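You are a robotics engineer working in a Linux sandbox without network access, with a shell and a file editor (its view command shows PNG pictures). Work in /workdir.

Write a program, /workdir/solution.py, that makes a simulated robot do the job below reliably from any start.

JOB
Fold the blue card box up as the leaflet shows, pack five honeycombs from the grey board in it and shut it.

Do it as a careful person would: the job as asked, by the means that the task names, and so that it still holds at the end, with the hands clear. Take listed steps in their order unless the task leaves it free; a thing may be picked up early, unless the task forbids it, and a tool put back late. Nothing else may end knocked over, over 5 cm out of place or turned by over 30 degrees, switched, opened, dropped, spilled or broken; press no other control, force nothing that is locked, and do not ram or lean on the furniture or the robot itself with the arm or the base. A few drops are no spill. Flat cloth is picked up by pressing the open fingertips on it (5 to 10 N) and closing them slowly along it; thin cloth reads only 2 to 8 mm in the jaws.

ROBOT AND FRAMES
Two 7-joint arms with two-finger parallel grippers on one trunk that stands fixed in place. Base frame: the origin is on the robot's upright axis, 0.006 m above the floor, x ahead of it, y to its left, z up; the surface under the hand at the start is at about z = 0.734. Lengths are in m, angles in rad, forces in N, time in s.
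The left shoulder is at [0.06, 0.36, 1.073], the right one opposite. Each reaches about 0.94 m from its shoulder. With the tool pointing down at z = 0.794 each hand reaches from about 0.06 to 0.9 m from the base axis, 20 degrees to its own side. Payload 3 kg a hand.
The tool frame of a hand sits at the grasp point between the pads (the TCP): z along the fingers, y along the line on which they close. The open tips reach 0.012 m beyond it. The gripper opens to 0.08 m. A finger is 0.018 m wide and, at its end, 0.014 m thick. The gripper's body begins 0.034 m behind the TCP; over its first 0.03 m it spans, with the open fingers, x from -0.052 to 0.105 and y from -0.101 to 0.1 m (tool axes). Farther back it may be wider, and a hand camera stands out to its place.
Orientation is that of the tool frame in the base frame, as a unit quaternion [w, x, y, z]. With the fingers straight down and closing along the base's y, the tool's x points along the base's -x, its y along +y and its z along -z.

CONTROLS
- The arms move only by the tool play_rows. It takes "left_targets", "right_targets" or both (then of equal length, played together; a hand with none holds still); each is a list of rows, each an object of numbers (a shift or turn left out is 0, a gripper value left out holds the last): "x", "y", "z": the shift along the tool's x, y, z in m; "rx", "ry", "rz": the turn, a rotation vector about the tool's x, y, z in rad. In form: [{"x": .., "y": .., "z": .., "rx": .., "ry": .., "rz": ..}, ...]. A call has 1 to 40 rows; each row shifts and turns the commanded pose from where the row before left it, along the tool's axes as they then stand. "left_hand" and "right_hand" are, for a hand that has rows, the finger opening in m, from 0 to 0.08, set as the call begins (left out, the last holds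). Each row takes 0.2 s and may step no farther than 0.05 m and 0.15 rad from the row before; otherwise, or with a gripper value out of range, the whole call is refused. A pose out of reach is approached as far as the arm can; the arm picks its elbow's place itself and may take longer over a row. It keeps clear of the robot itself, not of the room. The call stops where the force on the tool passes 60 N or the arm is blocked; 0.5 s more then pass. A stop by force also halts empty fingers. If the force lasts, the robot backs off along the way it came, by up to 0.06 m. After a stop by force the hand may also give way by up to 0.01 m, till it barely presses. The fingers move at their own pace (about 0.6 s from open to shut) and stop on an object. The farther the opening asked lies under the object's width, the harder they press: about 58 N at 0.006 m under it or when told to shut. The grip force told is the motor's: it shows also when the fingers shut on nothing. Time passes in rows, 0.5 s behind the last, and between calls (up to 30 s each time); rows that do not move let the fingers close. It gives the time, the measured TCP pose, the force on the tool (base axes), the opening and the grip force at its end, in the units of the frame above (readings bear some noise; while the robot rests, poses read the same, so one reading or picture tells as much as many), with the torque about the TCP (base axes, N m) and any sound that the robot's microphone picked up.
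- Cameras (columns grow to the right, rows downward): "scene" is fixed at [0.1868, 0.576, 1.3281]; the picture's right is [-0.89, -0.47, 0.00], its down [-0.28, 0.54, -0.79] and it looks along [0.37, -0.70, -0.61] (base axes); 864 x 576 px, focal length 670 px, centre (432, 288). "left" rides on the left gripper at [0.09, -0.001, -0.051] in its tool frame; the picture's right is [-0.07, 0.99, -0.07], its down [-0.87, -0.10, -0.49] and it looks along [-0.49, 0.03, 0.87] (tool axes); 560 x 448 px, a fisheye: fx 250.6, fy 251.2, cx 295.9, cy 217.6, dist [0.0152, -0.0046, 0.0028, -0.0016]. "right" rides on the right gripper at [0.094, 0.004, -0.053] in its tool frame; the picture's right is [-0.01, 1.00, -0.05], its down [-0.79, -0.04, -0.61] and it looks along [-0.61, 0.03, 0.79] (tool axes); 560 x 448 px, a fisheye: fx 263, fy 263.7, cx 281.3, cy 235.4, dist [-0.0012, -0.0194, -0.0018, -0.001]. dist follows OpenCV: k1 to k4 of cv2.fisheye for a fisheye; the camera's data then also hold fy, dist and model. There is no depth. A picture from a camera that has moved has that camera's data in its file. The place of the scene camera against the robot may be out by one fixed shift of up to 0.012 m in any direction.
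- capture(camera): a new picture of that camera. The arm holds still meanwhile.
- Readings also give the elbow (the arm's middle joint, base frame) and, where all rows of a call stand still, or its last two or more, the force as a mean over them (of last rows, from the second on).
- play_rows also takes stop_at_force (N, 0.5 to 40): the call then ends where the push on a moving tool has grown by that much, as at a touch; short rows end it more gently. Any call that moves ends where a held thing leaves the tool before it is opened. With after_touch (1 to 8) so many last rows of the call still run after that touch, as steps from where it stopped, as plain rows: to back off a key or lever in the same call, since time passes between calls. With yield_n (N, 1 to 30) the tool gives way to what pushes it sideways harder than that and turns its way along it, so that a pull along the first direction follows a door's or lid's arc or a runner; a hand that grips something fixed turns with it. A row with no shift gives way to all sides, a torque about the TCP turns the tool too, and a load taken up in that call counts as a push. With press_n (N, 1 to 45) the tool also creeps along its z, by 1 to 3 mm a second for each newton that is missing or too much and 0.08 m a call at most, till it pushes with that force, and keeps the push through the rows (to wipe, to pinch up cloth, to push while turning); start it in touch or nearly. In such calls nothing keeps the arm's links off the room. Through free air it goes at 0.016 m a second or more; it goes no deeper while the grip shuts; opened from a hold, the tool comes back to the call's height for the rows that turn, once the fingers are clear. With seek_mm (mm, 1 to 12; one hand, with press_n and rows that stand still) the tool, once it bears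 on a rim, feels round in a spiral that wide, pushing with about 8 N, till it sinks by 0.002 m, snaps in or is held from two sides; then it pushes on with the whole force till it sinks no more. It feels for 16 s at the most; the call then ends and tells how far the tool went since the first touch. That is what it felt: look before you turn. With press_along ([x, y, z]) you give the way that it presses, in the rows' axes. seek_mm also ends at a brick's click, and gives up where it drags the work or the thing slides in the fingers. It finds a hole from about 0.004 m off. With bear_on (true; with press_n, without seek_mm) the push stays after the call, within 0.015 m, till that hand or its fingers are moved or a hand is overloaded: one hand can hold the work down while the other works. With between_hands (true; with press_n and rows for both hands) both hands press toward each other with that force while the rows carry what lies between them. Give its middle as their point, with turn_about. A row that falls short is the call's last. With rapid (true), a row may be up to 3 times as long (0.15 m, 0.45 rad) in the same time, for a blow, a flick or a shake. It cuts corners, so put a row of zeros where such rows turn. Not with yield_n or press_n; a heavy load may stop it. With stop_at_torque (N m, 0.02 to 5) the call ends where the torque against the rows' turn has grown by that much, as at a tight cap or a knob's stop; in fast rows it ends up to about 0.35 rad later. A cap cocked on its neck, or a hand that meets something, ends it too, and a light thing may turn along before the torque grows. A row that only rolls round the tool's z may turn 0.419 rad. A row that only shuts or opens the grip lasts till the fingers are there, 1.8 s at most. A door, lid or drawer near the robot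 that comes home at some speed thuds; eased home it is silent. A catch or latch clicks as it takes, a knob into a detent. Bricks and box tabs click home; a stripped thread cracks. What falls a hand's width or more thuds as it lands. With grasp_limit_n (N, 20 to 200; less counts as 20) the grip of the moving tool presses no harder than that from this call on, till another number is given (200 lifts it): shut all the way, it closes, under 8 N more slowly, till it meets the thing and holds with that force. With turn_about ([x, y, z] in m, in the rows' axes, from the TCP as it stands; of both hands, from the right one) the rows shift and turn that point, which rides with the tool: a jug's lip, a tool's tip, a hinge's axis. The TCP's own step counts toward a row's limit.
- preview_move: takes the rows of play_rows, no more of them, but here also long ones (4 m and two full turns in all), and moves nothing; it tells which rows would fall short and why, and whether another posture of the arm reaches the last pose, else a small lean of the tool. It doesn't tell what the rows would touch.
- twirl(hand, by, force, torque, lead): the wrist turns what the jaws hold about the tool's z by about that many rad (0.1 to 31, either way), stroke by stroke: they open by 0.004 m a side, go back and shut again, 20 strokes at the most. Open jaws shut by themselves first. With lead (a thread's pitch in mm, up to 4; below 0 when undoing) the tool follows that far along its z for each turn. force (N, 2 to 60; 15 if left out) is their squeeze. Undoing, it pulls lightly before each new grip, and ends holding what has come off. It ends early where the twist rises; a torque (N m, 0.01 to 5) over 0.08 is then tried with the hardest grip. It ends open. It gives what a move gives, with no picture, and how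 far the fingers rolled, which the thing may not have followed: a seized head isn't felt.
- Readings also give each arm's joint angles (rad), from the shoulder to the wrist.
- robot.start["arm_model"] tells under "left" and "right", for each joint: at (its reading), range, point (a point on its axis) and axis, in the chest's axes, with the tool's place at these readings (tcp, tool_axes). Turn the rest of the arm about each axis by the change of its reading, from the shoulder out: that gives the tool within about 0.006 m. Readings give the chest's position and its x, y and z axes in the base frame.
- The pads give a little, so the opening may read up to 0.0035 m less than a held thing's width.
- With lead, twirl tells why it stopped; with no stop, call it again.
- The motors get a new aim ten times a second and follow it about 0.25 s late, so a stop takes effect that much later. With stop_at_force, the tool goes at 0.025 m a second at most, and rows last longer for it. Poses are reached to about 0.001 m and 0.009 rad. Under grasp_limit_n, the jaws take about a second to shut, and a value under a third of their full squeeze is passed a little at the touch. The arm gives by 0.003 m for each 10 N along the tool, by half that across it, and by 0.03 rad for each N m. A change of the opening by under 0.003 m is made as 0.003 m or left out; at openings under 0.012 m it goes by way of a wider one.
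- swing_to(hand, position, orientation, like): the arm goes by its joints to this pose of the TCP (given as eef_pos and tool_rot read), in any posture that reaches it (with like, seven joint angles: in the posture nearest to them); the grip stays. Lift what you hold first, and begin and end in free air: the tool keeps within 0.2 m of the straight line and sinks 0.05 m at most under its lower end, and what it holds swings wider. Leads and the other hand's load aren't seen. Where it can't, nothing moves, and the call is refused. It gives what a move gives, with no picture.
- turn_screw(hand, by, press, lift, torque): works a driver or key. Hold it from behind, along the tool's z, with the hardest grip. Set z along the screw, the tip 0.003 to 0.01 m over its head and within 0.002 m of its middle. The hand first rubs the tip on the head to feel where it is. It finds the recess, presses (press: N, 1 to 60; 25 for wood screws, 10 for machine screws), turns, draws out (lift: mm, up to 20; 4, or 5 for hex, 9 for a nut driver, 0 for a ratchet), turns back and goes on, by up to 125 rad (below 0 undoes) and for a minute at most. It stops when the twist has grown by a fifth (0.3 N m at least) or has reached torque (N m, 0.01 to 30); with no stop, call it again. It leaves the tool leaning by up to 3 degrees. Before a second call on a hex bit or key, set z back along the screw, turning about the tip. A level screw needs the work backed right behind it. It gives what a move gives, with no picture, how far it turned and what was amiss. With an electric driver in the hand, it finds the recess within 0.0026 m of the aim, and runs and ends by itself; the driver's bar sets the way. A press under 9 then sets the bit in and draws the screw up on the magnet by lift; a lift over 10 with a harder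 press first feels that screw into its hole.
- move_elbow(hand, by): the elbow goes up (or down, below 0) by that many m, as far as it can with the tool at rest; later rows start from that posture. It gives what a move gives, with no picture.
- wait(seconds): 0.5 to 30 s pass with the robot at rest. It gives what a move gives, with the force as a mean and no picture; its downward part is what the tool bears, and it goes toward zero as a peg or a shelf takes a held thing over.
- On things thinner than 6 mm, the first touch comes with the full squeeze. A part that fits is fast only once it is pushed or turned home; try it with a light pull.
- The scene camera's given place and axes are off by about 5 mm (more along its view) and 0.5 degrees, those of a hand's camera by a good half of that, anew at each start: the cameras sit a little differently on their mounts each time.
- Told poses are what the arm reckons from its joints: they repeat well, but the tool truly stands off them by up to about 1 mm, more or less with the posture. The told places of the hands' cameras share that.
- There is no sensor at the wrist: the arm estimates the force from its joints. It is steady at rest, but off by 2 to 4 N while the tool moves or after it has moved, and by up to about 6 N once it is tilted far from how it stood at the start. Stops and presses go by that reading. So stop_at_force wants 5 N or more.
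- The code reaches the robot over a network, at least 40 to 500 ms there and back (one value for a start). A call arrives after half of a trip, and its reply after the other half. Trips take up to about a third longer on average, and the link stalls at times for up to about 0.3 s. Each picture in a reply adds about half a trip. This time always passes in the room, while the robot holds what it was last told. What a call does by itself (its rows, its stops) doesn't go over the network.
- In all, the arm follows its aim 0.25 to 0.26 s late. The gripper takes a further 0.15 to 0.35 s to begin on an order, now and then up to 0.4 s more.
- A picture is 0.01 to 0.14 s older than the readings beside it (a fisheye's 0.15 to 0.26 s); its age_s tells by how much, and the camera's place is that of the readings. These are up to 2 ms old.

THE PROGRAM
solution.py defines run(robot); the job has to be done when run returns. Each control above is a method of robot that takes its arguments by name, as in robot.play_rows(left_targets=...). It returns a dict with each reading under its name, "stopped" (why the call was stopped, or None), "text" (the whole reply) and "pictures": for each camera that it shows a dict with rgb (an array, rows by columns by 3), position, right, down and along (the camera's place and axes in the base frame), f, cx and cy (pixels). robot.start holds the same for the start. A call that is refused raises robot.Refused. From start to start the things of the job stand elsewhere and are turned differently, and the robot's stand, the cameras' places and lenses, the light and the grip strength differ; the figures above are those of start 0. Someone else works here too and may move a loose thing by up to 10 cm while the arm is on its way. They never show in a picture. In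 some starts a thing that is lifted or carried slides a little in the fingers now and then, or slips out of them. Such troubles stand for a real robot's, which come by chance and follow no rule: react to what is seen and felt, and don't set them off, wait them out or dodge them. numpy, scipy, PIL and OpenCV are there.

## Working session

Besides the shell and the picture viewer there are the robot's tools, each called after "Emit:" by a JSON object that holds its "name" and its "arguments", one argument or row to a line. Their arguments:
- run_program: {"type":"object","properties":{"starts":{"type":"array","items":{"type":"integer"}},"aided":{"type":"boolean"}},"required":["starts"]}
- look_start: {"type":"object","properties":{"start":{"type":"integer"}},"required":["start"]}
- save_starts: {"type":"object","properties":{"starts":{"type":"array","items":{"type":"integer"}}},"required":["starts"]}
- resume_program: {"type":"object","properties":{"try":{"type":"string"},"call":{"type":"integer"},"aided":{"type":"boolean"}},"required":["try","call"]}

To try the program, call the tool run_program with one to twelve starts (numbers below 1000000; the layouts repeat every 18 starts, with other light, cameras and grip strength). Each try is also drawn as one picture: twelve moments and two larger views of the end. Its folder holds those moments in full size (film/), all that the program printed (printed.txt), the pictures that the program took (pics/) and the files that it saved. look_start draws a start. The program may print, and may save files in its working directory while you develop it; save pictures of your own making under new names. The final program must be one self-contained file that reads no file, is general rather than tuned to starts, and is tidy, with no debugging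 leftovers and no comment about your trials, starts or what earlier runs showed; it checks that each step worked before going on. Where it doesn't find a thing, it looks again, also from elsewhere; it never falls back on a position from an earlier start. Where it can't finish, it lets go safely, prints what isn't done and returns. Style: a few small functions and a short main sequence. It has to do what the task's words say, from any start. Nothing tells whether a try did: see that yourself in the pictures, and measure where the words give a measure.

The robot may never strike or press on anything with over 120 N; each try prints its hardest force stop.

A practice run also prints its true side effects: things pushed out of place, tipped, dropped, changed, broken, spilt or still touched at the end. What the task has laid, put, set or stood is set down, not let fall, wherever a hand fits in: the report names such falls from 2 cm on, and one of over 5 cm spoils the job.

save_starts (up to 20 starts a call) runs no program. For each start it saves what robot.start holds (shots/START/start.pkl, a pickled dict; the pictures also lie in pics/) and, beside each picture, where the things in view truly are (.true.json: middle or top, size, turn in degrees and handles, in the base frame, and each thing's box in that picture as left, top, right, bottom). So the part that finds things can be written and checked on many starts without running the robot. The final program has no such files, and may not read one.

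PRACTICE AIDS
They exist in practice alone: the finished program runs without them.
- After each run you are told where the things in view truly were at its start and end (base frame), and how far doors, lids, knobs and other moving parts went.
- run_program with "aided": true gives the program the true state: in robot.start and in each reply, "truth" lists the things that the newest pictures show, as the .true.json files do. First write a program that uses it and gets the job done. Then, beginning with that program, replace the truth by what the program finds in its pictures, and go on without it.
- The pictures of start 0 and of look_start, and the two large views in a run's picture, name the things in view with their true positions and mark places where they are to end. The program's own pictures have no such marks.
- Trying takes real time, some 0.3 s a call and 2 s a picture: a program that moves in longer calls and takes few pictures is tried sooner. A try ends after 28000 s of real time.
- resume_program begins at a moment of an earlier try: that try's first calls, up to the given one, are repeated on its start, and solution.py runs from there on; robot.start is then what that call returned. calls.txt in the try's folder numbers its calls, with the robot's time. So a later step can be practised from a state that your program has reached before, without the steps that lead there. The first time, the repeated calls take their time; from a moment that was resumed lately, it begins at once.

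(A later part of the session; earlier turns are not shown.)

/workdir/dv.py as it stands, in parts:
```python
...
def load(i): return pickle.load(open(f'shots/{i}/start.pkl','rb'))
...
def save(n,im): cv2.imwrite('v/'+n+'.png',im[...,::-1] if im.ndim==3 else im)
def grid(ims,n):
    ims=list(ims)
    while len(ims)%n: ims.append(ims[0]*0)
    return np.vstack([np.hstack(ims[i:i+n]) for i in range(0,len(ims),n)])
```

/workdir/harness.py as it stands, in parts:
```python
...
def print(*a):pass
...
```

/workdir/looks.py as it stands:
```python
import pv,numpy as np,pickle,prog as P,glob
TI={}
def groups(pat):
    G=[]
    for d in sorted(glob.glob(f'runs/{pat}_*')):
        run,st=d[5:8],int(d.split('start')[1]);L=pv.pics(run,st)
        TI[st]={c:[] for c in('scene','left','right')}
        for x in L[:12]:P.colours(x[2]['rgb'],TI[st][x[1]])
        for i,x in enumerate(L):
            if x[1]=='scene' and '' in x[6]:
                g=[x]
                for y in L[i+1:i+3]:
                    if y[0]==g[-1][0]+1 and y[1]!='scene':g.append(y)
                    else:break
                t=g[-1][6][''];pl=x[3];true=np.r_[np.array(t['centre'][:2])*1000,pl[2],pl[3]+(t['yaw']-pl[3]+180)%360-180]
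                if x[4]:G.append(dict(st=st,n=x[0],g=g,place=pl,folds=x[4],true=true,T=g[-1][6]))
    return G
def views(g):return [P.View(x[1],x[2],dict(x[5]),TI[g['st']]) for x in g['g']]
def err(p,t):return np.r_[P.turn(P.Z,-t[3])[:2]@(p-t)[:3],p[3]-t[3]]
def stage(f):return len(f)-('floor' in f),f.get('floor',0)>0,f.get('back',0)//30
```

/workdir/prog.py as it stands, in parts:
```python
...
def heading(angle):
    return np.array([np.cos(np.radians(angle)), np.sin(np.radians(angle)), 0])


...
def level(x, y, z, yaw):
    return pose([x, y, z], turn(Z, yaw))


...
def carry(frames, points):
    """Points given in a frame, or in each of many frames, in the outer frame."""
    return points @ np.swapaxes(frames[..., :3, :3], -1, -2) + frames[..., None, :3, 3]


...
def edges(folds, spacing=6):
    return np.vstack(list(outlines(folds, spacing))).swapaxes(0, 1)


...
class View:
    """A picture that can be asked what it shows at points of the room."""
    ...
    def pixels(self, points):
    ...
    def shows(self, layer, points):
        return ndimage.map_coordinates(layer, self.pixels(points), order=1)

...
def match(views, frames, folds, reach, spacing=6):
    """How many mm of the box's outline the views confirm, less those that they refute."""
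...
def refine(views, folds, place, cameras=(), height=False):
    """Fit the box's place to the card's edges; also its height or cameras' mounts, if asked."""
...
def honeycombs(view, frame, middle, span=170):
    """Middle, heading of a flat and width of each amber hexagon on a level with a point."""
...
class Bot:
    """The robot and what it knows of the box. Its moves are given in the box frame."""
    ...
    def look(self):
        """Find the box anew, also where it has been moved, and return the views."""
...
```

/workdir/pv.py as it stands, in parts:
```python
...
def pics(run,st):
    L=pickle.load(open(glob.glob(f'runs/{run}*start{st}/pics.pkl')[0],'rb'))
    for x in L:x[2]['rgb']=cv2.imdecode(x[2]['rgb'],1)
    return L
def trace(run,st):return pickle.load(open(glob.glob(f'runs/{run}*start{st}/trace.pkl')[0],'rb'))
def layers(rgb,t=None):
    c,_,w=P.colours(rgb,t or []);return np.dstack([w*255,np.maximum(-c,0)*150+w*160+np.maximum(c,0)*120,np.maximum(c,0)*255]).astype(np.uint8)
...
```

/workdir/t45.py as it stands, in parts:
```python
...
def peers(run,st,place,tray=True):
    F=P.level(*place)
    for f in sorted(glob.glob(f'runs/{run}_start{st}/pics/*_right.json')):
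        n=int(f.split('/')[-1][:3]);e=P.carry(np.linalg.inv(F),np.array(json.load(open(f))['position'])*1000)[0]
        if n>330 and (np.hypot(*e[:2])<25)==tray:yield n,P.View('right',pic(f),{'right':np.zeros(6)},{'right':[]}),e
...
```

Emit:
{"name": "resume_program", "arguments": {
  "try": "069_start141",
  "call": 365,
  "aided": true
}}

```text
start 141: the program ran to its end; ended at 839 s after 23 calls; force stops 0; side effects: the hand isn't clear of hex cake; picture: runs/070_start141/film.png
truly, at the start (base frame, m): blue card box middle [0.441, 0.294, 0.742], turned -21.0 degrees; honeycomb middle [0.539, -0.089, 0.768], turned 153.0 degrees; blue card box inside top [0.441, 0.295, 0.743], turned -21.0 degrees; honeycomb middle [0.475, -0.083, 0.768], turned 99.0 degrees; honeycomb middle [0.459, 0.022, 0.768], turned 76.0 degrees; honeycomb middle [0.495, -0.143, 0.768], turned -42.0 degrees; honeycomb middle [0.379, -0.042, 0.768], turned 148.0 degrees; blue card box right back ear middle [0.573, 0.348, 0.742], turned to 0.0 degrees (shut 90.0, open 0.0); blue card box back wall middle [0.476, 0.386, 0.742], turned to -0.0 degrees (shut 90.0, open 0.0); blue card box right lid wing middle [0.599, 0.443, 0.742], turned to 0.0 degrees (shut 90.0, open 0.0); blue card box right side middle [0.538, 0.256, 0.742], turned to 0.0 degrees (shut 90.0, open 0.0); blue card box lid middle [0.51, 0.474, 0.742], turned to 0.0 degrees (shut 90.0, open 0.0); blue card box left back ear middle [0.379, 0.423, 0.742], turned to 0.0 degrees (shut 90.0, open 0.0); blue card box left lid wing middle [0.423, 0.511, 0.742], turned to 0.0 degrees (shut 90.0, open 0.0); grey board middle [0.468, -0.07, 0.75], turned -140.0 degrees; blue card box left side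 middle [0.343, 0.331, 0.742], turned to 0.0 degrees (shut 90.0, open 0.0)
truly, at the end (base frame, m): blue card box middle [0.436, 0.176, 0.742], turned -25.0 degrees; honeycomb middle [0.427, 0.184, 0.752], turned 156.0 degrees; blue card box inside top [0.437, 0.177, 0.743], turned -25.0 degrees; honeycomb middle [0.475, -0.083, 0.768], turned 99.0 degrees; honeycomb middle [0.459, 0.022, 0.768], turned 76.0 degrees; honeycomb middle [0.495, -0.143, 0.768], turned -42.0 degrees; honeycomb middle [0.539, -0.089, 0.768], turned 153.0 degrees; blue card box inner wall middle [0.406, 0.113, 0.764], turned to 86.9 degrees (shut 90.0, open 0.0); blue card box wall top middle [0.405, 0.109, 0.787], turned to 92.2 degrees (shut 90.0, open 0.0); blue card box front wall middle [0.403, 0.106, 0.764], turned to 89.4 degrees (shut 90.0, open 0.0); blue card box right side middle [0.51, 0.141, 0.764], turned to 89.8 degrees (shut 90.0, open 0.0); blue card box left side middle [0.362, 0.211, 0.764], turned to 89.4 degrees (shut 90.0, open 0.0); blue card box right back ear middle [0.518, 0.218, 0.764], turned to 88.6 degrees (shut 90.0, open 0.0); blue card box left back ear middle [0.417, 0.267, 0.764], turned to 87.3 degrees (shut 90.0, open 0.0); blue card box back wall middle [0.477, 0.261, 0.755], turned to 37.0 degrees (shut 90.0, open 0.0); blue card box right front ear middle [0.452, 0.087, 0.764], turned to 89.6 degrees (shut 90.0, open 0.0)
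truly, parts that move: blue card box right back ear turns from 90 (shut) to 0 (open) degrees: 0 at the start, -29.3 to 151.3 on the way, 88.6 at the end; blue card box back wall turns from 90 (shut) to 0 (open) degrees: -0 at the start, -0.1 to 37 on the way, 37 at the end; blue card box right lid wing turns from 90 (shut) to 0 (open) degrees: 0 at the start, 0 to 158.7 on the way, 94.1 at the end; blue card box right side turns from 90 (shut) to 0 (open) degrees: 0 at the start, 0 to 147 on the way, 89.8 at the end; blue card box lid turns from 90 (shut) to 0 (open) degrees: 0 at the start, -2.6 to 8.8 on the way, 0.2 at the end; blue card box left back ear turns from 90 (shut) to 0 (open) degrees: 0 at the start, -41.6 to 148.9 on the way, 87.3 at the end; blue card box left lid wing turns from 90 (shut) to 0 (open) degrees: 0 at the start, 0 to 159.4 on the way, 94.6 at the end; blue card box left side turns from 90 (shut) to 0 (open) degrees: 0 at the start, 0 to 149.8 on the way, 89.4 at the end
```

```bash
cd /workdir && cat runs/070*/dev.txt
```

```text
start w 36.2 tip [0.8 3.5 7.7] F [-0.1, 0.5, 1.8] comb [-0.1  0.3  9.2] 156.0 0 stopped in row 21 (right hand): the force on the tool changed by as mu
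open w 48.3 tip [0.7 3.6 7.6] F [-0.3, 0.5, 1.6] comb [0.2 5.6 8.1] 156.0 1 None
up w 48.3 tip [ 0.7  3.2 22. ] F [-0.1, 1.8, 0.6] comb [-0.2  5.5  8.5] 156.0 1 None
open w 60.2 tip [ 0.9  3.4 22.7] F [-0.2, 1.6, 0.6] comb [-0.7 11.5  8.2] 156.0 1 None
wait w 60.2 tip [ 0.9  3.4 22.7] F [-0.2, 1.6, 0.6] comb [-0.7 11.5  8.2] 156.0 1 None
down w 60.2 tip [0.5 3.7 8.2] F [0.3, 0.7, 2.3] comb [-0.  12.1  8.8] 156.0 1 None
down1 w 60.2 tip [0.6 3.8 7.6] F [0.5, 0.6, 3.1] comb [ 0.  12.2  8.1] 156.0 1 None
down1 w 60.2 tip [0.6 3.8 7.6] F [0.4, 0.3, 4.9] comb [ 0.  12.2  8.2] 156.0 1 None
down1 w 60.2 tip [0.2 3.6 5.3] F [0.1, 0.3, 2.2] comb [-0.1 11.8  5.9] 156.0 0 None
down1 w 60.2 tip [0.4 4.1 4.5] F [0.3, 0.4, 2.4] comb [ 0.3 12.   5. ] 156.0 0 None
down1 w 60.2 tip [0.5 3.9 3.5] F [0.2, 0.5, 2.5] comb [ 0.2 12.   4. ] 156.0 0 None
up w 60.2 tip [-0.1  3.3 21.4] F [1.3, 2.1, 0.0] comb [-0.4 11.4 21.9] 156.0 0 None
```

```bash
cd /workdir; python - <<'E' 2>&1 | tail -30
import pv,numpy as np,glob,kin,pickle,prog as P,t45
S=pickle.load(open('shots/11/start.pkl','rb'));A=kin.Arm(S,'right');o=[]
for run,sts in ('064',(3,6,12,15,17)),('059',(4,9,13)),('068',(123,)):
  for st in sts:
    lo=[]
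    for r in pv.trace(run,st):
        if any(s.startswith('move_comb') for s in r['st']):
            q=r['q']['right'];T=A.fk(q)[0];lo.append((np.degrees(np.arctan2(T[1,0],T[0,0]))%360-np.degrees(2.077-q[6]),np.degrees(np.arctan2(T[1,3]+360,T[0,3]-60))))
    lo=np.array(lo);o.append(f'{st}: {lo[:,0].min():.0f}..{lo[:,0].max():.0f} rel {(lo[:,0]-lo[:,1]).min():.0f}..{(lo[:,0]-lo[:,1]).max():.0f}')
print(*o,sep='; ')
for run,st,pl in ('069',141,[436,176,740.5,-25]),('069',132,[541,88,734.5,-9]),('065',117,[440,166,741.5,-24]),('069',129,[425,189,736.5,-24]),('065',113,[528,68,734.5,-9]):
    F=P.level(*pl);C=[]
    for n,v,e in (list(t45.peers(run,st,pl,False))[:36]+list(t45.peers(run,st,pl))[:6]):
        if glob.glob(f'runs/{run}_start{st}/pics/{n-1}_scene.png'):continue
        z=21 if np.hypot(*e[:2])<25 else 36
        for c in P.honeycombs(v,F,np.r_[e[:2].round(),z]):
            g=c[0]+[0,0,z]+np.array([(a,b,0) for a in(-6,0,6) for b in(-6,0,6)]);rgb=[round(v.shows(np.float32(v.lens['rgb'][...,k]),P.carry(F,g)).mean()) for k in range(3)];C.append((rgb[2]/rgb[0],n,P.carry(F,c[0])[0][:2].round().astype(int).tolist(),rgb))
    print(st,len(C),*[c[1:] for c in sorted(c for c in C if c[3][0]<190)[::-1][:5]])
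E
```

```text
3: 110..143 rel 78..95; 6: 117..148 rel 86..110; 12: 106..145 rel 92..113; 15: 120..150 rel 85..105; 17: 114..140 rel 88..112; 4: 64..138 rel 73..115; 9: 127..147 rel 85..106; 13: 101..144 rel 93..118; 123: 125..153 rel 87..103
141 57 (434, [313, -170], [50, 46, 46]) (529, [274, -93], [183, 166, 157]) (555, [273, -93], [181, 165, 155]) (547, [269, -180], [52, 46, 43]) (476, [303, -146], [99, 82, 70])
132 59 (500, [393, 268], [137, 156, 125]) (542, [392, 267], [129, 146, 117]) (461, [394, 268], [128, 145, 116]) (440, [722, 164], [48, 52, 43]) (542, [720, 165], [44, 48, 39])
117 68 (556, [335, 136], [77, 74, 71]) (538, [341, 143], [45, 43, 41]) (556, [392, 272], [110, 106, 92]) (430, [374, -215], [119, 102, 85]) (483, [259, 178], [96, 81, 67])
129 86 (480, [492, 172], [159, 183, 216]) (459, [489, 165], [161, 185, 218]) (561, [483, 152], [136, 156, 182]) (576, [464, 109], [140, 159, 187]) (591, [473, 130], [151, 172, 201])
113 57 (429, [408, -26], [138, 154, 124]) (373, [501, -81], [126, 95, 58]) (427, [422, -189], [169, 126, 62]) (411, [421, -188], [172, 128, 63]) (465, [421, -188], [165, 124, 60])
```

```bash
cd /workdir && cat > t48.py <<'E'
import glob,numpy as np,cv2,t45,pv,prog as P
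from dv import *
fs=sorted(glob.glob('runs/069_start136/pics/*.json'));M={c:np.zeros(6) for c in('scene','left','right')};TI={c:[] for c in M}
V=[P.View(f.split('_')[-1][:-5],t45.pic(f),M,TI) for f in fs[:9]+fs[-9:]]
pl=np.array([535,137,731,-40.]);pl=P.refine(V[-9:],{},pl,list(M));print(pl,M,[P.match([v],P.level(*pl),{},4) for v in V[-9:]],{k:np.median(v,0).round(2).tolist() for k,v in TI.items()})
ims=[pv.rs(v.lens['rgb'],300,225) for v in V[-3:]]
for v in V[-3:]:
    la=pv.layers(v.lens['rgb'],TI[v.name])
    for r,c in v.pixels(P.carry(P.level(*pl),P.edges({})[0])).T:cv2.circle(la,(round(c),round(r)),1,(255,0,0),-1)
    ims.append(pv.rs(la,300,225))
save('a',grid(ims,3))
E
python t48.py
```

```text
[535.6 137.6 731.  -40.2] {'scene': array([ 0.6, -0.1,  0.3,  1. ,  0.8, -2. ]), 'left': array([ 1.1, -0.9,  5.2, -1. ,  1.5, -1.9]), 'right': array([ 0.4, -0.2,  2.8,  0.6,  1.5,  1.1])} [np.int64(1146), np.int64(1272), np.int64(834), np.int64(990), np.int64(1332), np.int64(1110), np.int64(-3042), np.int64(1272), np.int64(1314)] {'scene': [[-0.28999999165534973, 0.18000000715255737], [-0.009999999776482582, -0.30000001192092896]], 'left': [[-0.20999999344348907, 0.27000001072883606], [-0.1899999976158142, -0.18000000715255737]], 'right': [[-0.3199999928474426, 0.33000001311302185], [-0.3100000023841858, -0.03999999910593033]]}
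```

View /workdir/v/a.png

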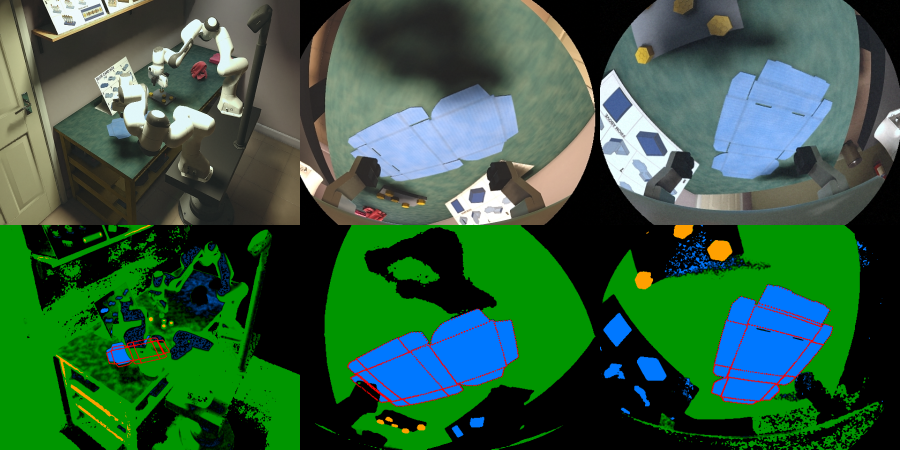

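```bash
cd /workdir; cat > t49.py <<'E'
import looks,pv,prog as P,numpy as np,glob,collections,types
rng=np.random.default_rng(0);G=looks.groups('064');R=collections.defaultdict(list)
for g in G[::2]:
    f=dict(g['folds'])
    if 'flap' in f:f.update(P.TRAY)
    T={pv.P and k:t for k,t in g['T'].items()};names={'left side':'left side','right side':'right side','front wall':'front','lid flap':'flap','left lid wing':'left wing','right lid wing':'right wing','back wall':'back','lid':'lid','left back ear':'left back ear','left front ear':'left front ear'}
    if any(abs(T[k]['now']-f.get(v,0))>22 for k,v in names.items() if k in T):continue
    V=looks.views(g);a=rng.uniform(0,360);off=np.r_[rng.uniform(30,100)*P.heading(a),rng.uniform(-10,10)]
    for nm,vs in ('all',V),('hands',V[1:]):
        for kind,st in ('stay',g['true']+[2,-2,0,.5]),('moved',g['true']+off):
            b=P.Bot.__new__(P.Bot);b.folds=f;b.place=st;b.overview=lambda:vs;b.look();e=looks.err(b.place,g['true'])
            R[len(V),kind,nm].append(np.linalg.norm(e*[1,1,2]) if kind=='stay' or len(V)==3 else 99*(np.linalg.norm((b.place-st)*[1,1,0,2])<8))
for k,v in sorted(R.items()):print(k,len(v),np.percentile(v,[50,90,97,100]).round(1),sum(np.array(v)>8))
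E
time python t49.py
```

```text
Still running in the background as job /tmp/bash_jobs.1000/e70937bc1e94 (pid 12252).
```

```bash
cd /workdir && cat > t50.py <<'E'
import pv,glob,prog as P,numpy as np,pickle,cv2
R=[]
for d in sorted(glob.glob('runs/06[24]_*')+glob.glob('runs/05[89]_*')):
    try:n0=pickle.load(open(d+'/state14.pkl','rb'))['n']
    except Exception:continue
    L=pickle.load(open(d+'/pics.pkl','rb'));k=0
    for i,x in enumerate(L):
        if x[0]>n0 and x[1]=='right' and L[i-1][0]!=x[0]-1 and (i+1==len(L) or L[i+1][0]!=x[0]+1):
            k+=1
            if k not in(2,3,5,9,10,13,16):continue
            x[2]['rgb']=cv2.imdecode(x[2]['rgb'],1);v=P.View('right',x[2],x[5],{'right':[]});F=P.level(*x[3]);I=np.linalg.inv(F);e=P.carry(I,v.eye)[0];z=21 if np.hypot(*e[:2])<25 else 36
            T=[v.pixels(np.array([t['centre']])*1000+[0,0,8])[:,0] for t in x[7]]
            for c in P.honeycombs(v,F,np.r_[e[:2].round(),z]):
                if (max(abs(c[0]))<=85)!=(z==21):continue
                g=c[0]+[0,0,z]+np.array([(a,b,0) for a in(-6,0,6) for b in(-6,0,6)]);rgb=[round(v.shows(np.float32(v.lens['rgb'][...,k]),P.carry(F,g)).mean()) for k in range(3)]
                p=v.pixels(P.carry(F,g[4:5]))[:,0];R.append((min([99]+[np.linalg.norm(p-t) for t in T])<14,*rgb))
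R=np.array(R);np.save('combcol.npy',R)
im=np.full((300,560,3),255,np.uint8)
for t,r,g,b in R:cv2.circle(im,(int(r*2),int(290-200*b/r)),2,(0,150,0) if t else(255,0,0),-1)
for y in .5,.75,1:cv2.line(im,(0,int(290-200*y)),(560,int(290-200*y)),(200,200,200))
for x in 100,150,200:cv2.line(im,(2*x,0),(2*x,300),(200,200,200))
from dv import save
save('b',im);print(len(R),(R[:,0]==0).sum())
E
python t50.py; cat /tmp/bash_jobs.1000/e70937bc1e94/std*
```

```text
550 18

real	10m22.960s
user	9m54.587s
sys	0m30.237s
(2, 'moved', 'all') 55 [0. 0. 0. 0.] 0
(2, 'moved', 'hands') 55 [ 0.  0. 99. 99.] 3
(2, 'stay', 'all') 55 [ 2.3  5.   8.9 10.5] 3
(2, 'stay', 'hands') 55 [ 2.5  5.3  7.3 12.8] 1
(3, 'moved', 'all') 75 [2.  4.5 8.  9.6] 3
(3, 'moved', 'hands') 75 [1.9 4.4 5.2 8.4] 1
(3, 'stay', 'all') 75 [2.1 4.4 5.9 6.2] 0
(3, 'stay', 'hands') 75 [2.  4.3 5.9 6.2] 0
```

View /workdir/v/b.png

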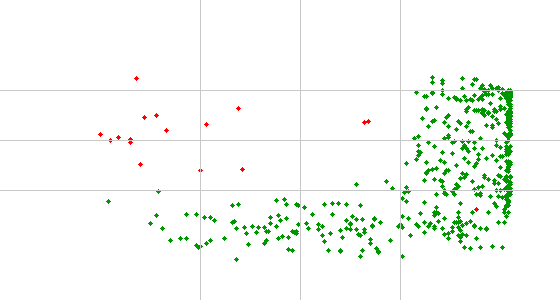

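```bash
cd /workdir && cat mk.sh && cat ed.py && wc -l src/* && cat src/a_geo.py src/b_see.py
```

```text
#!/bin/bash
# ./mk.sh final | ./mk.sh FIRST LAST [RUN] [exp.py]  (dev harness)
cd /workdir; cat src/[a-f]_*.py > prog.py
if [ "$1" = final ]; then cp prog.py solution.py; else (cat prog.py; echo "FIRST,LAST,RUN=$1,$2,'$3'"; cat harness.py $4) > solution.py; fi
python -c "import solution"
import glob
def sub(a,b):
    fs=[f for f in sorted(glob.glob('/workdir/src/*.py')) if a in open(f).read()]
    assert len(fs)==1 and open(fs[0]).read().count(a)==1,(a[:60],fs)
    s=open(fs[0]).read();open(fs[0],'w').write(s.replace(a,b))
def func(name,new):
    "replace a top-level def/class or a method"
    import re
    for f in sorted(glob.glob('/workdir/src/*.py')):
        s=open(f).read();m=re.search(r'^( *)(def|class) '+name+r'\b.*\n(?:(?:\1 +.*)?\n)*',s,re.M)
        if m:
            old=m.group(0).rstrip('\n');t=s.replace(old,new.strip('\n'));open(f,'w').write(re.sub(r'\n{4,}','\n\n\n',t));return
    raise KeyError(name)
  132 src/a_geo.py
  163 src/b_see.py
  318 src/c_bot.py
  166 src/d_fold.py
  112 src/e_pack.py
   94 src/f_main.py
  985 total
"""Fold the blue card box, pack five honeycombs into it and shut it.

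Lengths are in mm, angles in degrees, and poses are 4x4 matrices. The box frame lies on the
table under the middle of the box's floor, with u to the right, v toward the lid and z up.
"""
import re
from contextlib import suppress
from itertools import product

import cv2
import numpy as np
from scipy import ndimage
from scipy.optimize import least_squares
from scipy.spatial.transform import Rotation

LEFT, RIGHT = HANDS = "left", "right"
SIGN = {LEFT: -1, RIGHT: 1}
SHOULDER = {LEFT: np.array([60, 360, 1073]), RIGHT: np.array([60, -360, 1073])}
ELBOW_OUT = [-0.8, 1.2, 1.3, 2.3, -1.45, 1.15, -0.2]  # a posture that keeps the wrists apart
TIP, HEEL = (0, 0, 12), (-9, 0, 12)  # fingertips: their middle, their edge opposite the camera
EYE = (92, 0, -52)  # the hand camera's place on the tool
BULGES = np.array([(105, 0, -41), (0, 100, -34), (0, -100, -34)])  # the hand's outermost points
TABLE = 738  # the rough height of the table, till it has been felt
Z = np.array([0, 0, 1.0])


class Stuck(Exception):
    """A step can't be completed."""


# ---------------------------------------------------------------- poses

def heading(angle):
    return np.array([np.cos(np.radians(angle)), np.sin(np.radians(angle)), 0])


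def turn(axis, angle):
    return Rotation.from_rotvec(np.radians(angle) * np.asarray(axis, float)).as_matrix()


def pose(place, rotation=np.eye(3), point=(0, 0, 0)):
    """The pose with this rotation that puts its own point at the place."""
    matrix = np.eye(4)
    matrix[:3, :3], matrix[:3, 3] = rotation, place - rotation @ point
    return matrix


def level(x, y, z, yaw):
    return pose([x, y, z], turn(Z, yaw))


def tool(place, camera, lean=0, toward=None, point=TIP):
    """A hand pointing down with its camera at a heading, leaning toward it or another heading."""
    down = np.column_stack([heading(camera), heading(camera - 90), -Z])
    axis = heading(90 + (camera if toward is None else toward))
    return pose(place, turn(axis, lean) @ down, point)


def carry(frames, points):
    """Points given in a frame, or in each of many frames, in the outer frame."""
    return points @ np.swapaxes(frames[..., :3, :3], -1, -2) + frames[..., None, :3, 3]


def between(a, b):
    """Shift and rotation vector (rad) from pose a to pose b, along a's axes."""
    step = np.linalg.inv(a) @ b
    return step[:3, 3], Rotation.from_matrix(step[:3, :3]).as_rotvec()


def blend(a, b, share):
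    shift, spin = between(a, b)
    return a @ pose(shift * share, Rotation.from_rotvec(spin * share).as_matrix())


def slack(hand, poses):
    """How far the wrist stays inside the shell that the arm reaches with ease."""
    span = np.linalg.norm(poses[..., :3, 3] - 207 * poses[..., :3, 2] - SHOULDER[hand], axis=-1)
    return np.minimum(span - 350, 775 - span)


# ---------------------------------------------------------------- the card

def blank():
    """Panels of the flat blank: parent, point on the crease, heading away from it, outline."""
    def both(*half):
        return [*half, *((-u, v) for u, v in half[::-1])]

    panels = {
        "floor": (None, (0, 76.5), 270, both((81.5, -76.5), (81.5, 76.5))),
        "front": ("floor", (0, -76.5), 270, both((83, -121.7), (83, -76.5))),
        "top": ("front", (0, -121.7), 270, both((79.5, -128.4), (79.5, -121.7))),
        "inner": ("top", (0, -128.4), 270, both((29, -171.3), (29, -174), (62, -174),
                                                (62, -171.3), (76.5, -171.3), (79, -128.4))),
        "back": ("floor", (0, 76.5), 90, both((81, 76.5), (81, 121.5))),
        "lid": ("back", (0, 121.5), 90, both((77.2, 121.5), (77.2, 264.5))),
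        "flap": ("lid", (0, 264.5), 90, both((73, 264.5), (60.5, 302)))}
    pairs = {
        "side": ("floor", (81.5, 0), 0,
                 [(81.5, -73.3), (126.5, -73.3), (126.5, 73.3), (81.5, 73.3)]),
        "back ear": ("{} side", (100, 73.3), 90,
                     [(83, 73.3), (125.3, 73.3), (125.3, 107), (115.5, 124.5), (83, 124.5)]),
        "front ear": ("{} side", (100, -73.3), 270,
                      [(83, -132.5), (115.5, -132.5), (125.3, -112), (125.3, -73.3), (83, -73.3)]),
        "wing": ("lid", (77.2, 0), 0, [(77.2, 126), (87, 131), (96, 139), (105, 151),
                                       (114.5, 170), (114.5, 245), (77.2, 258)])}
    for (name, (parent, (u, v), away, outline)), (side, s) in product(pairs.items(), SIGN.items()):
        panels[f"{side} {name}"] = (parent.format(side), (s * u, v), 90 + s * (away - 90),
                                    [(s * a, b) for a, b in outline[::s]])
    return panels


PANELS = blank()
TRAY = {name: 90 for name in PANELS if re.search("side|ear|front|top|inner", name)}


def outlines(folds, spacing=6):
    """For each panel, points along its edge and their outward normals, with creases at these angles."""
    frames = {None: np.eye(4)}
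    for name, (parent, crease, away, outline) in PANELS.items():
        hinge, bend = np.r_[crease, 1.5], turn(heading(away - 90), folds.get(name, 0))
        frames[name] = frame = frames[parent] @ pose(hinge, bend, hinge)
        face = 2.3 if frame[2, 2] > 0.99 else 0
        corners, marks = carry(frame, np.insert(np.array(outline, float), 2, face, axis=1)), []
        for corner, side in zip(corners, np.roll(corners, -1, 0) - corners):
            length = np.linalg.norm(side)
            count, normal = int(length / spacing + 0.51), np.cross(side, frame[:3, 2]) / length
            marks += [(corner + side * (i + 0.5) / count, normal) for i in range(count)]
        yield np.array(marks)


def edges(folds, spacing=6):
    return np.vstack(list(outlines(folds, spacing))).swapaxes(0, 1)


# ---------------------------------------------------------------- seeing

def colours(rgb, tints):
    """Three layers: card (+1) against table (-1), surely one of these two, and honeycomb.

    The tints of card and table are gathered in a list, from a camera's first three pictures.
    """
    smooth = cv2.GaussianBlur(np.float32(rgb), (0, 0), 1) + 3
    chroma = np.log(smooth[..., ::2] / smooth[..., 1:2])
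    if len(tints) < 3:
        lit = chroma[smooth[..., 1] >= min(35, np.median(smooth[..., 1]))]
        tints.append([np.median(lit[hue >= np.percentile(hue, rank)], axis=0)
                      for hue, rank in ((lit @ [-1, 1], 98), (lit @ [-1, -1], 80))])
    card, table = np.median(tints, axis=0)
    card = [min(card[0], table[0]), max(card[1], table[1] + 0.35)]
    wax = (chroma[..., 0] > -0.1) & (chroma[..., 1] < table[1] - 0.22) & (smooth[..., 0] > 35)
    share = np.maximum(chroma @ np.linalg.pinv([card, table]), 0)
    share[wax | (smooth[..., 1] < 15) | (share.sum(2) < 0.45)] = 0
    clear = share.any(2) & (chroma @ [1, 0.4] < 0.65 * table @ [1, 0.4]) | (share[..., 0] > 0.5)
    return np.float32([np.clip(share @ [2.5, -2.5], -1, 1), clear, wax])


class View:
    """A picture that can be asked what it shows at points of the room."""

    def __init__(self, name, picture, mounts, tints):
        self.name, self.lens, self.mounts = name, picture, mounts
        self.eye = np.array(picture["position"]) * 1000
        self.axes = np.array([picture["right"], picture["down"], picture["along"]]).T
        self.card, self.clear, self.wax = colours(picture["rgb"], tints[name])

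    def pixels(self, points):
        error, lens = self.mounts[self.name], self.lens
        rays = ((points - self.eye) @ self.axes - error[:3]) @ turn(error[3:], 0.1)
        radius = np.hypot(rays[..., 0], rays[..., 1]) + 1e-9
        angle = np.arctan2(radius, np.maximum(rays[..., 2], 1e-3))
        bent = angle * np.polyval([*lens["dist"][::-1], 1], angle ** 2) if "dist" in lens \
            else np.tan(angle)
        row = lens["cy"] + lens.get("fy", lens["f"]) * rays[..., 1] * bent / radius
        column = lens["cx"] + lens["f"] * rays[..., 0] * bent / radius
        return np.array([row, column])

    def shows(self, layer, points):
        return ndimage.map_coordinates(layer, self.pixels(points), order=1)

    def covers(self, frame, folds):
        """The pixels of card, less those of table, that a box in this state would cover."""
        shadow = np.zeros(self.card.shape, np.uint8)
        for marks in outlines(folds):
            cv2.fillPoly(shadow, [np.int32(self.pixels(carry(frame, marks[:, 0]))[::-1].T.copy())], 1)
        return self.card[shadow > 0].sum()


def match(views, frames, folds, reach, spacing=6):
    """How many mm of the box's outline the views confirm, less those that they refute."""
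    points, normals = edges(folds, spacing)
    total = 0
    for view in views:
        inner, outer = (view.shows(view.card, carry(frames, points + d * normals))
                        for d in (-reach, reach))
        total += ((inner > 0.5) & (outer < -0.5)).sum(-1) - (inner < -0.5).sum(-1)
    return total * spacing


def search(views, folds, middle, span, yaws):
    """The box's rough place (x, y, z, yaw), tried on a grid about a guess of the card's middle."""
    steps = np.arange(-span, span + 1, 12)
    places = [np.r_[middle + [dx, dy, 0] - 65 * heading(yaw + 90), yaw]
              for yaw, dx, dy in product(yaws, steps, steps)]
    frames = np.array([level(*place) for place in places])
    return places[np.argmax(match(views, frames, folds, 10, 20))]


def refine(views, folds, place, cameras=(), height=False):
    """Fit the box's place to the card's edges; also its height or cameras' mounts, if asked."""
    (points, normals), free = edges(folds), np.array([1, 1, height, 1])
    # A creased back wall creeps, so its angle is fitted too, in the height's stead.
    sway = edges({name: angle + (name == "back") for name, angle in folds.items()})[0] - points

    def profiles(values, reach):
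        views[0].mounts.update(zip(cameras, values[4:].reshape(-1, 6)))
        strips = normals[:, None] * np.linspace(-reach, reach, 9)[:, None]
        strips = carry(level(*place + free * values[:4]), strips + (points + values[2] * sway)[:, None])
        return np.vstack([view.shows(view.card, strips) for view in views])

    def misfit(values, reach, good):
        return np.r_[profiles(values, reach)[good].mean(1) * reach, values * 0.3]

    def slopes(values, *args):
        return np.transpose([misfit(values + d, *args) - misfit(values - d, *args)
                             for d in np.eye(len(values)) * 0.1]) / 0.2

    values = np.zeros(4 + 6 * len(cameras))
    for reach in 16, 9, 5:
        across = profiles(values, reach)
        good = (across[:, 0] > 0.5) & (across[:, -1] < -0.5)
        values = least_squares(misfit, values, slopes, loss="soft_l1", max_nfev=12, ftol=1e-3,
                               args=(reach, good)).x
    profiles(values, 5)
    return place + free * values[:4]


class Table:
    """A map of the table: its rim, the things on it and the middle of the blank."""
    CELL, CORNER = 5, np.array([100, -700])

    def __init__(self, views, z):
        flat = self.CORNER + self.CELL * np.moveaxis(np.mgrid[:200, :300], 0, -1)
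        grid = np.insert(flat * 1.0, 2, z, axis=-1)
        seen = np.array([view.shows(view.card, grid) for view in views])
        blue = ndimage.gaussian_filter((seen > 0.5).any(0) * 1.0, 110 / self.CELL)
        self.middle = grid.reshape(-1, 3)[blue.argmax()]
        clear = [view.shows(view.clear, grid) > 0.5 for view in views if view.name in HANDS]
        clear = self.patches(ndimage.binary_closing(np.any(clear, axis=0)), 5, 200000)
        if not clear.any():
            raise Stuck("the table isn't in view")
        hull = cv2.convexHull(cv2.findNonZero(np.uint8(clear)))
        top = cv2.fillConvexPoly(np.zeros(clear.shape), hull, 1) > 0
        things = self.patches(top & ~clear, 3, 12000)
        wax = np.mean([view.shows(view.wax, grid + 28 * Z) for view in views], axis=0)
        spots = ndimage.white_tophat(wax * things, 13)
        self.board = grid.reshape(-1, 3)[ndimage.gaussian_filter(spots, 60 / self.CELL).argmax()]
        tall = things & (np.linalg.norm(grid - self.board, axis=-1) > 200)
        self.rim, self.room, self.headroom = map(self.depth, (top, ~things, ~tall))

    def depth(self, mask):
        inward, outward = map(ndimage.distance_transform_edt, (mask, ~mask))
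        return (inward - outward) * self.CELL

    def patches(self, mask, thinnest, area):
        labels, _ = ndimage.label(ndimage.binary_opening(mask, iterations=thinnest))
        return (labels > 0) & (np.bincount(labels.ravel())[labels] * self.CELL ** 2 > area)

    def least(self, layer, points):
        """The smallest distance, in the layer rim, room or headroom, of each set of points."""
        cells = np.moveaxis((points[..., :2] - self.CORNER) / self.CELL, -1, 0)
        return ndimage.map_coordinates(layer, cells, order=1, mode="nearest").min(-1)


def honeycombs(view, frame, middle, span=170):
    """Middle, heading of a flat and width of each amber hexagon on a level with a point."""
    def square(half):
        return np.insert(np.moveaxis(np.mgrid[-half:half + 1, -half:half + 1], 0, -1), 2, 0, axis=-1)

    grid = middle + square(span)
    red, green, blue = (view.shows(layer, carry(frame, grid))
                        for layer in cv2.split(np.float32(view.lens["rgb"])))
    amber = 1.5 * np.log(red + 20) - 0.5 * np.log(blue + 20)
    slope = np.array(np.gradient(ndimage.gaussian_filter(amber, 1.2)))
    slope /= np.hypot(*slope) + 0.012
    inflow = -np.gradient(slope[0], axis=0) - np.gradient(slope[1], axis=1)
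    shapes, scores, found = list(product(range(0, 60, 4), range(28, 45, 2))), [], []
    for flat, width in shapes:
        radius = np.max([square(27) @ heading(flat + a) for a in range(0, 360, 60)], axis=0)
        scores.append(cv2.filter2D(inflow, -1, np.clip(width / 2 + 0.5 - radius, 0, 1) / 3.46 / width))
    best = np.max(scores, axis=0) * (ndimage.uniform_filter(red - 0.88 * green, 15) > 0)
    while best.max() > 0.7:
        i, j = np.unravel_index(best.argmax(), best.shape)
        found.append((grid[i, j] * [1, 1, 0], *shapes[np.argmax([score[i, j] for score in scores])]))
        best[np.linalg.norm(grid - grid[i, j], axis=-1) < 27] = 0
    return found
```

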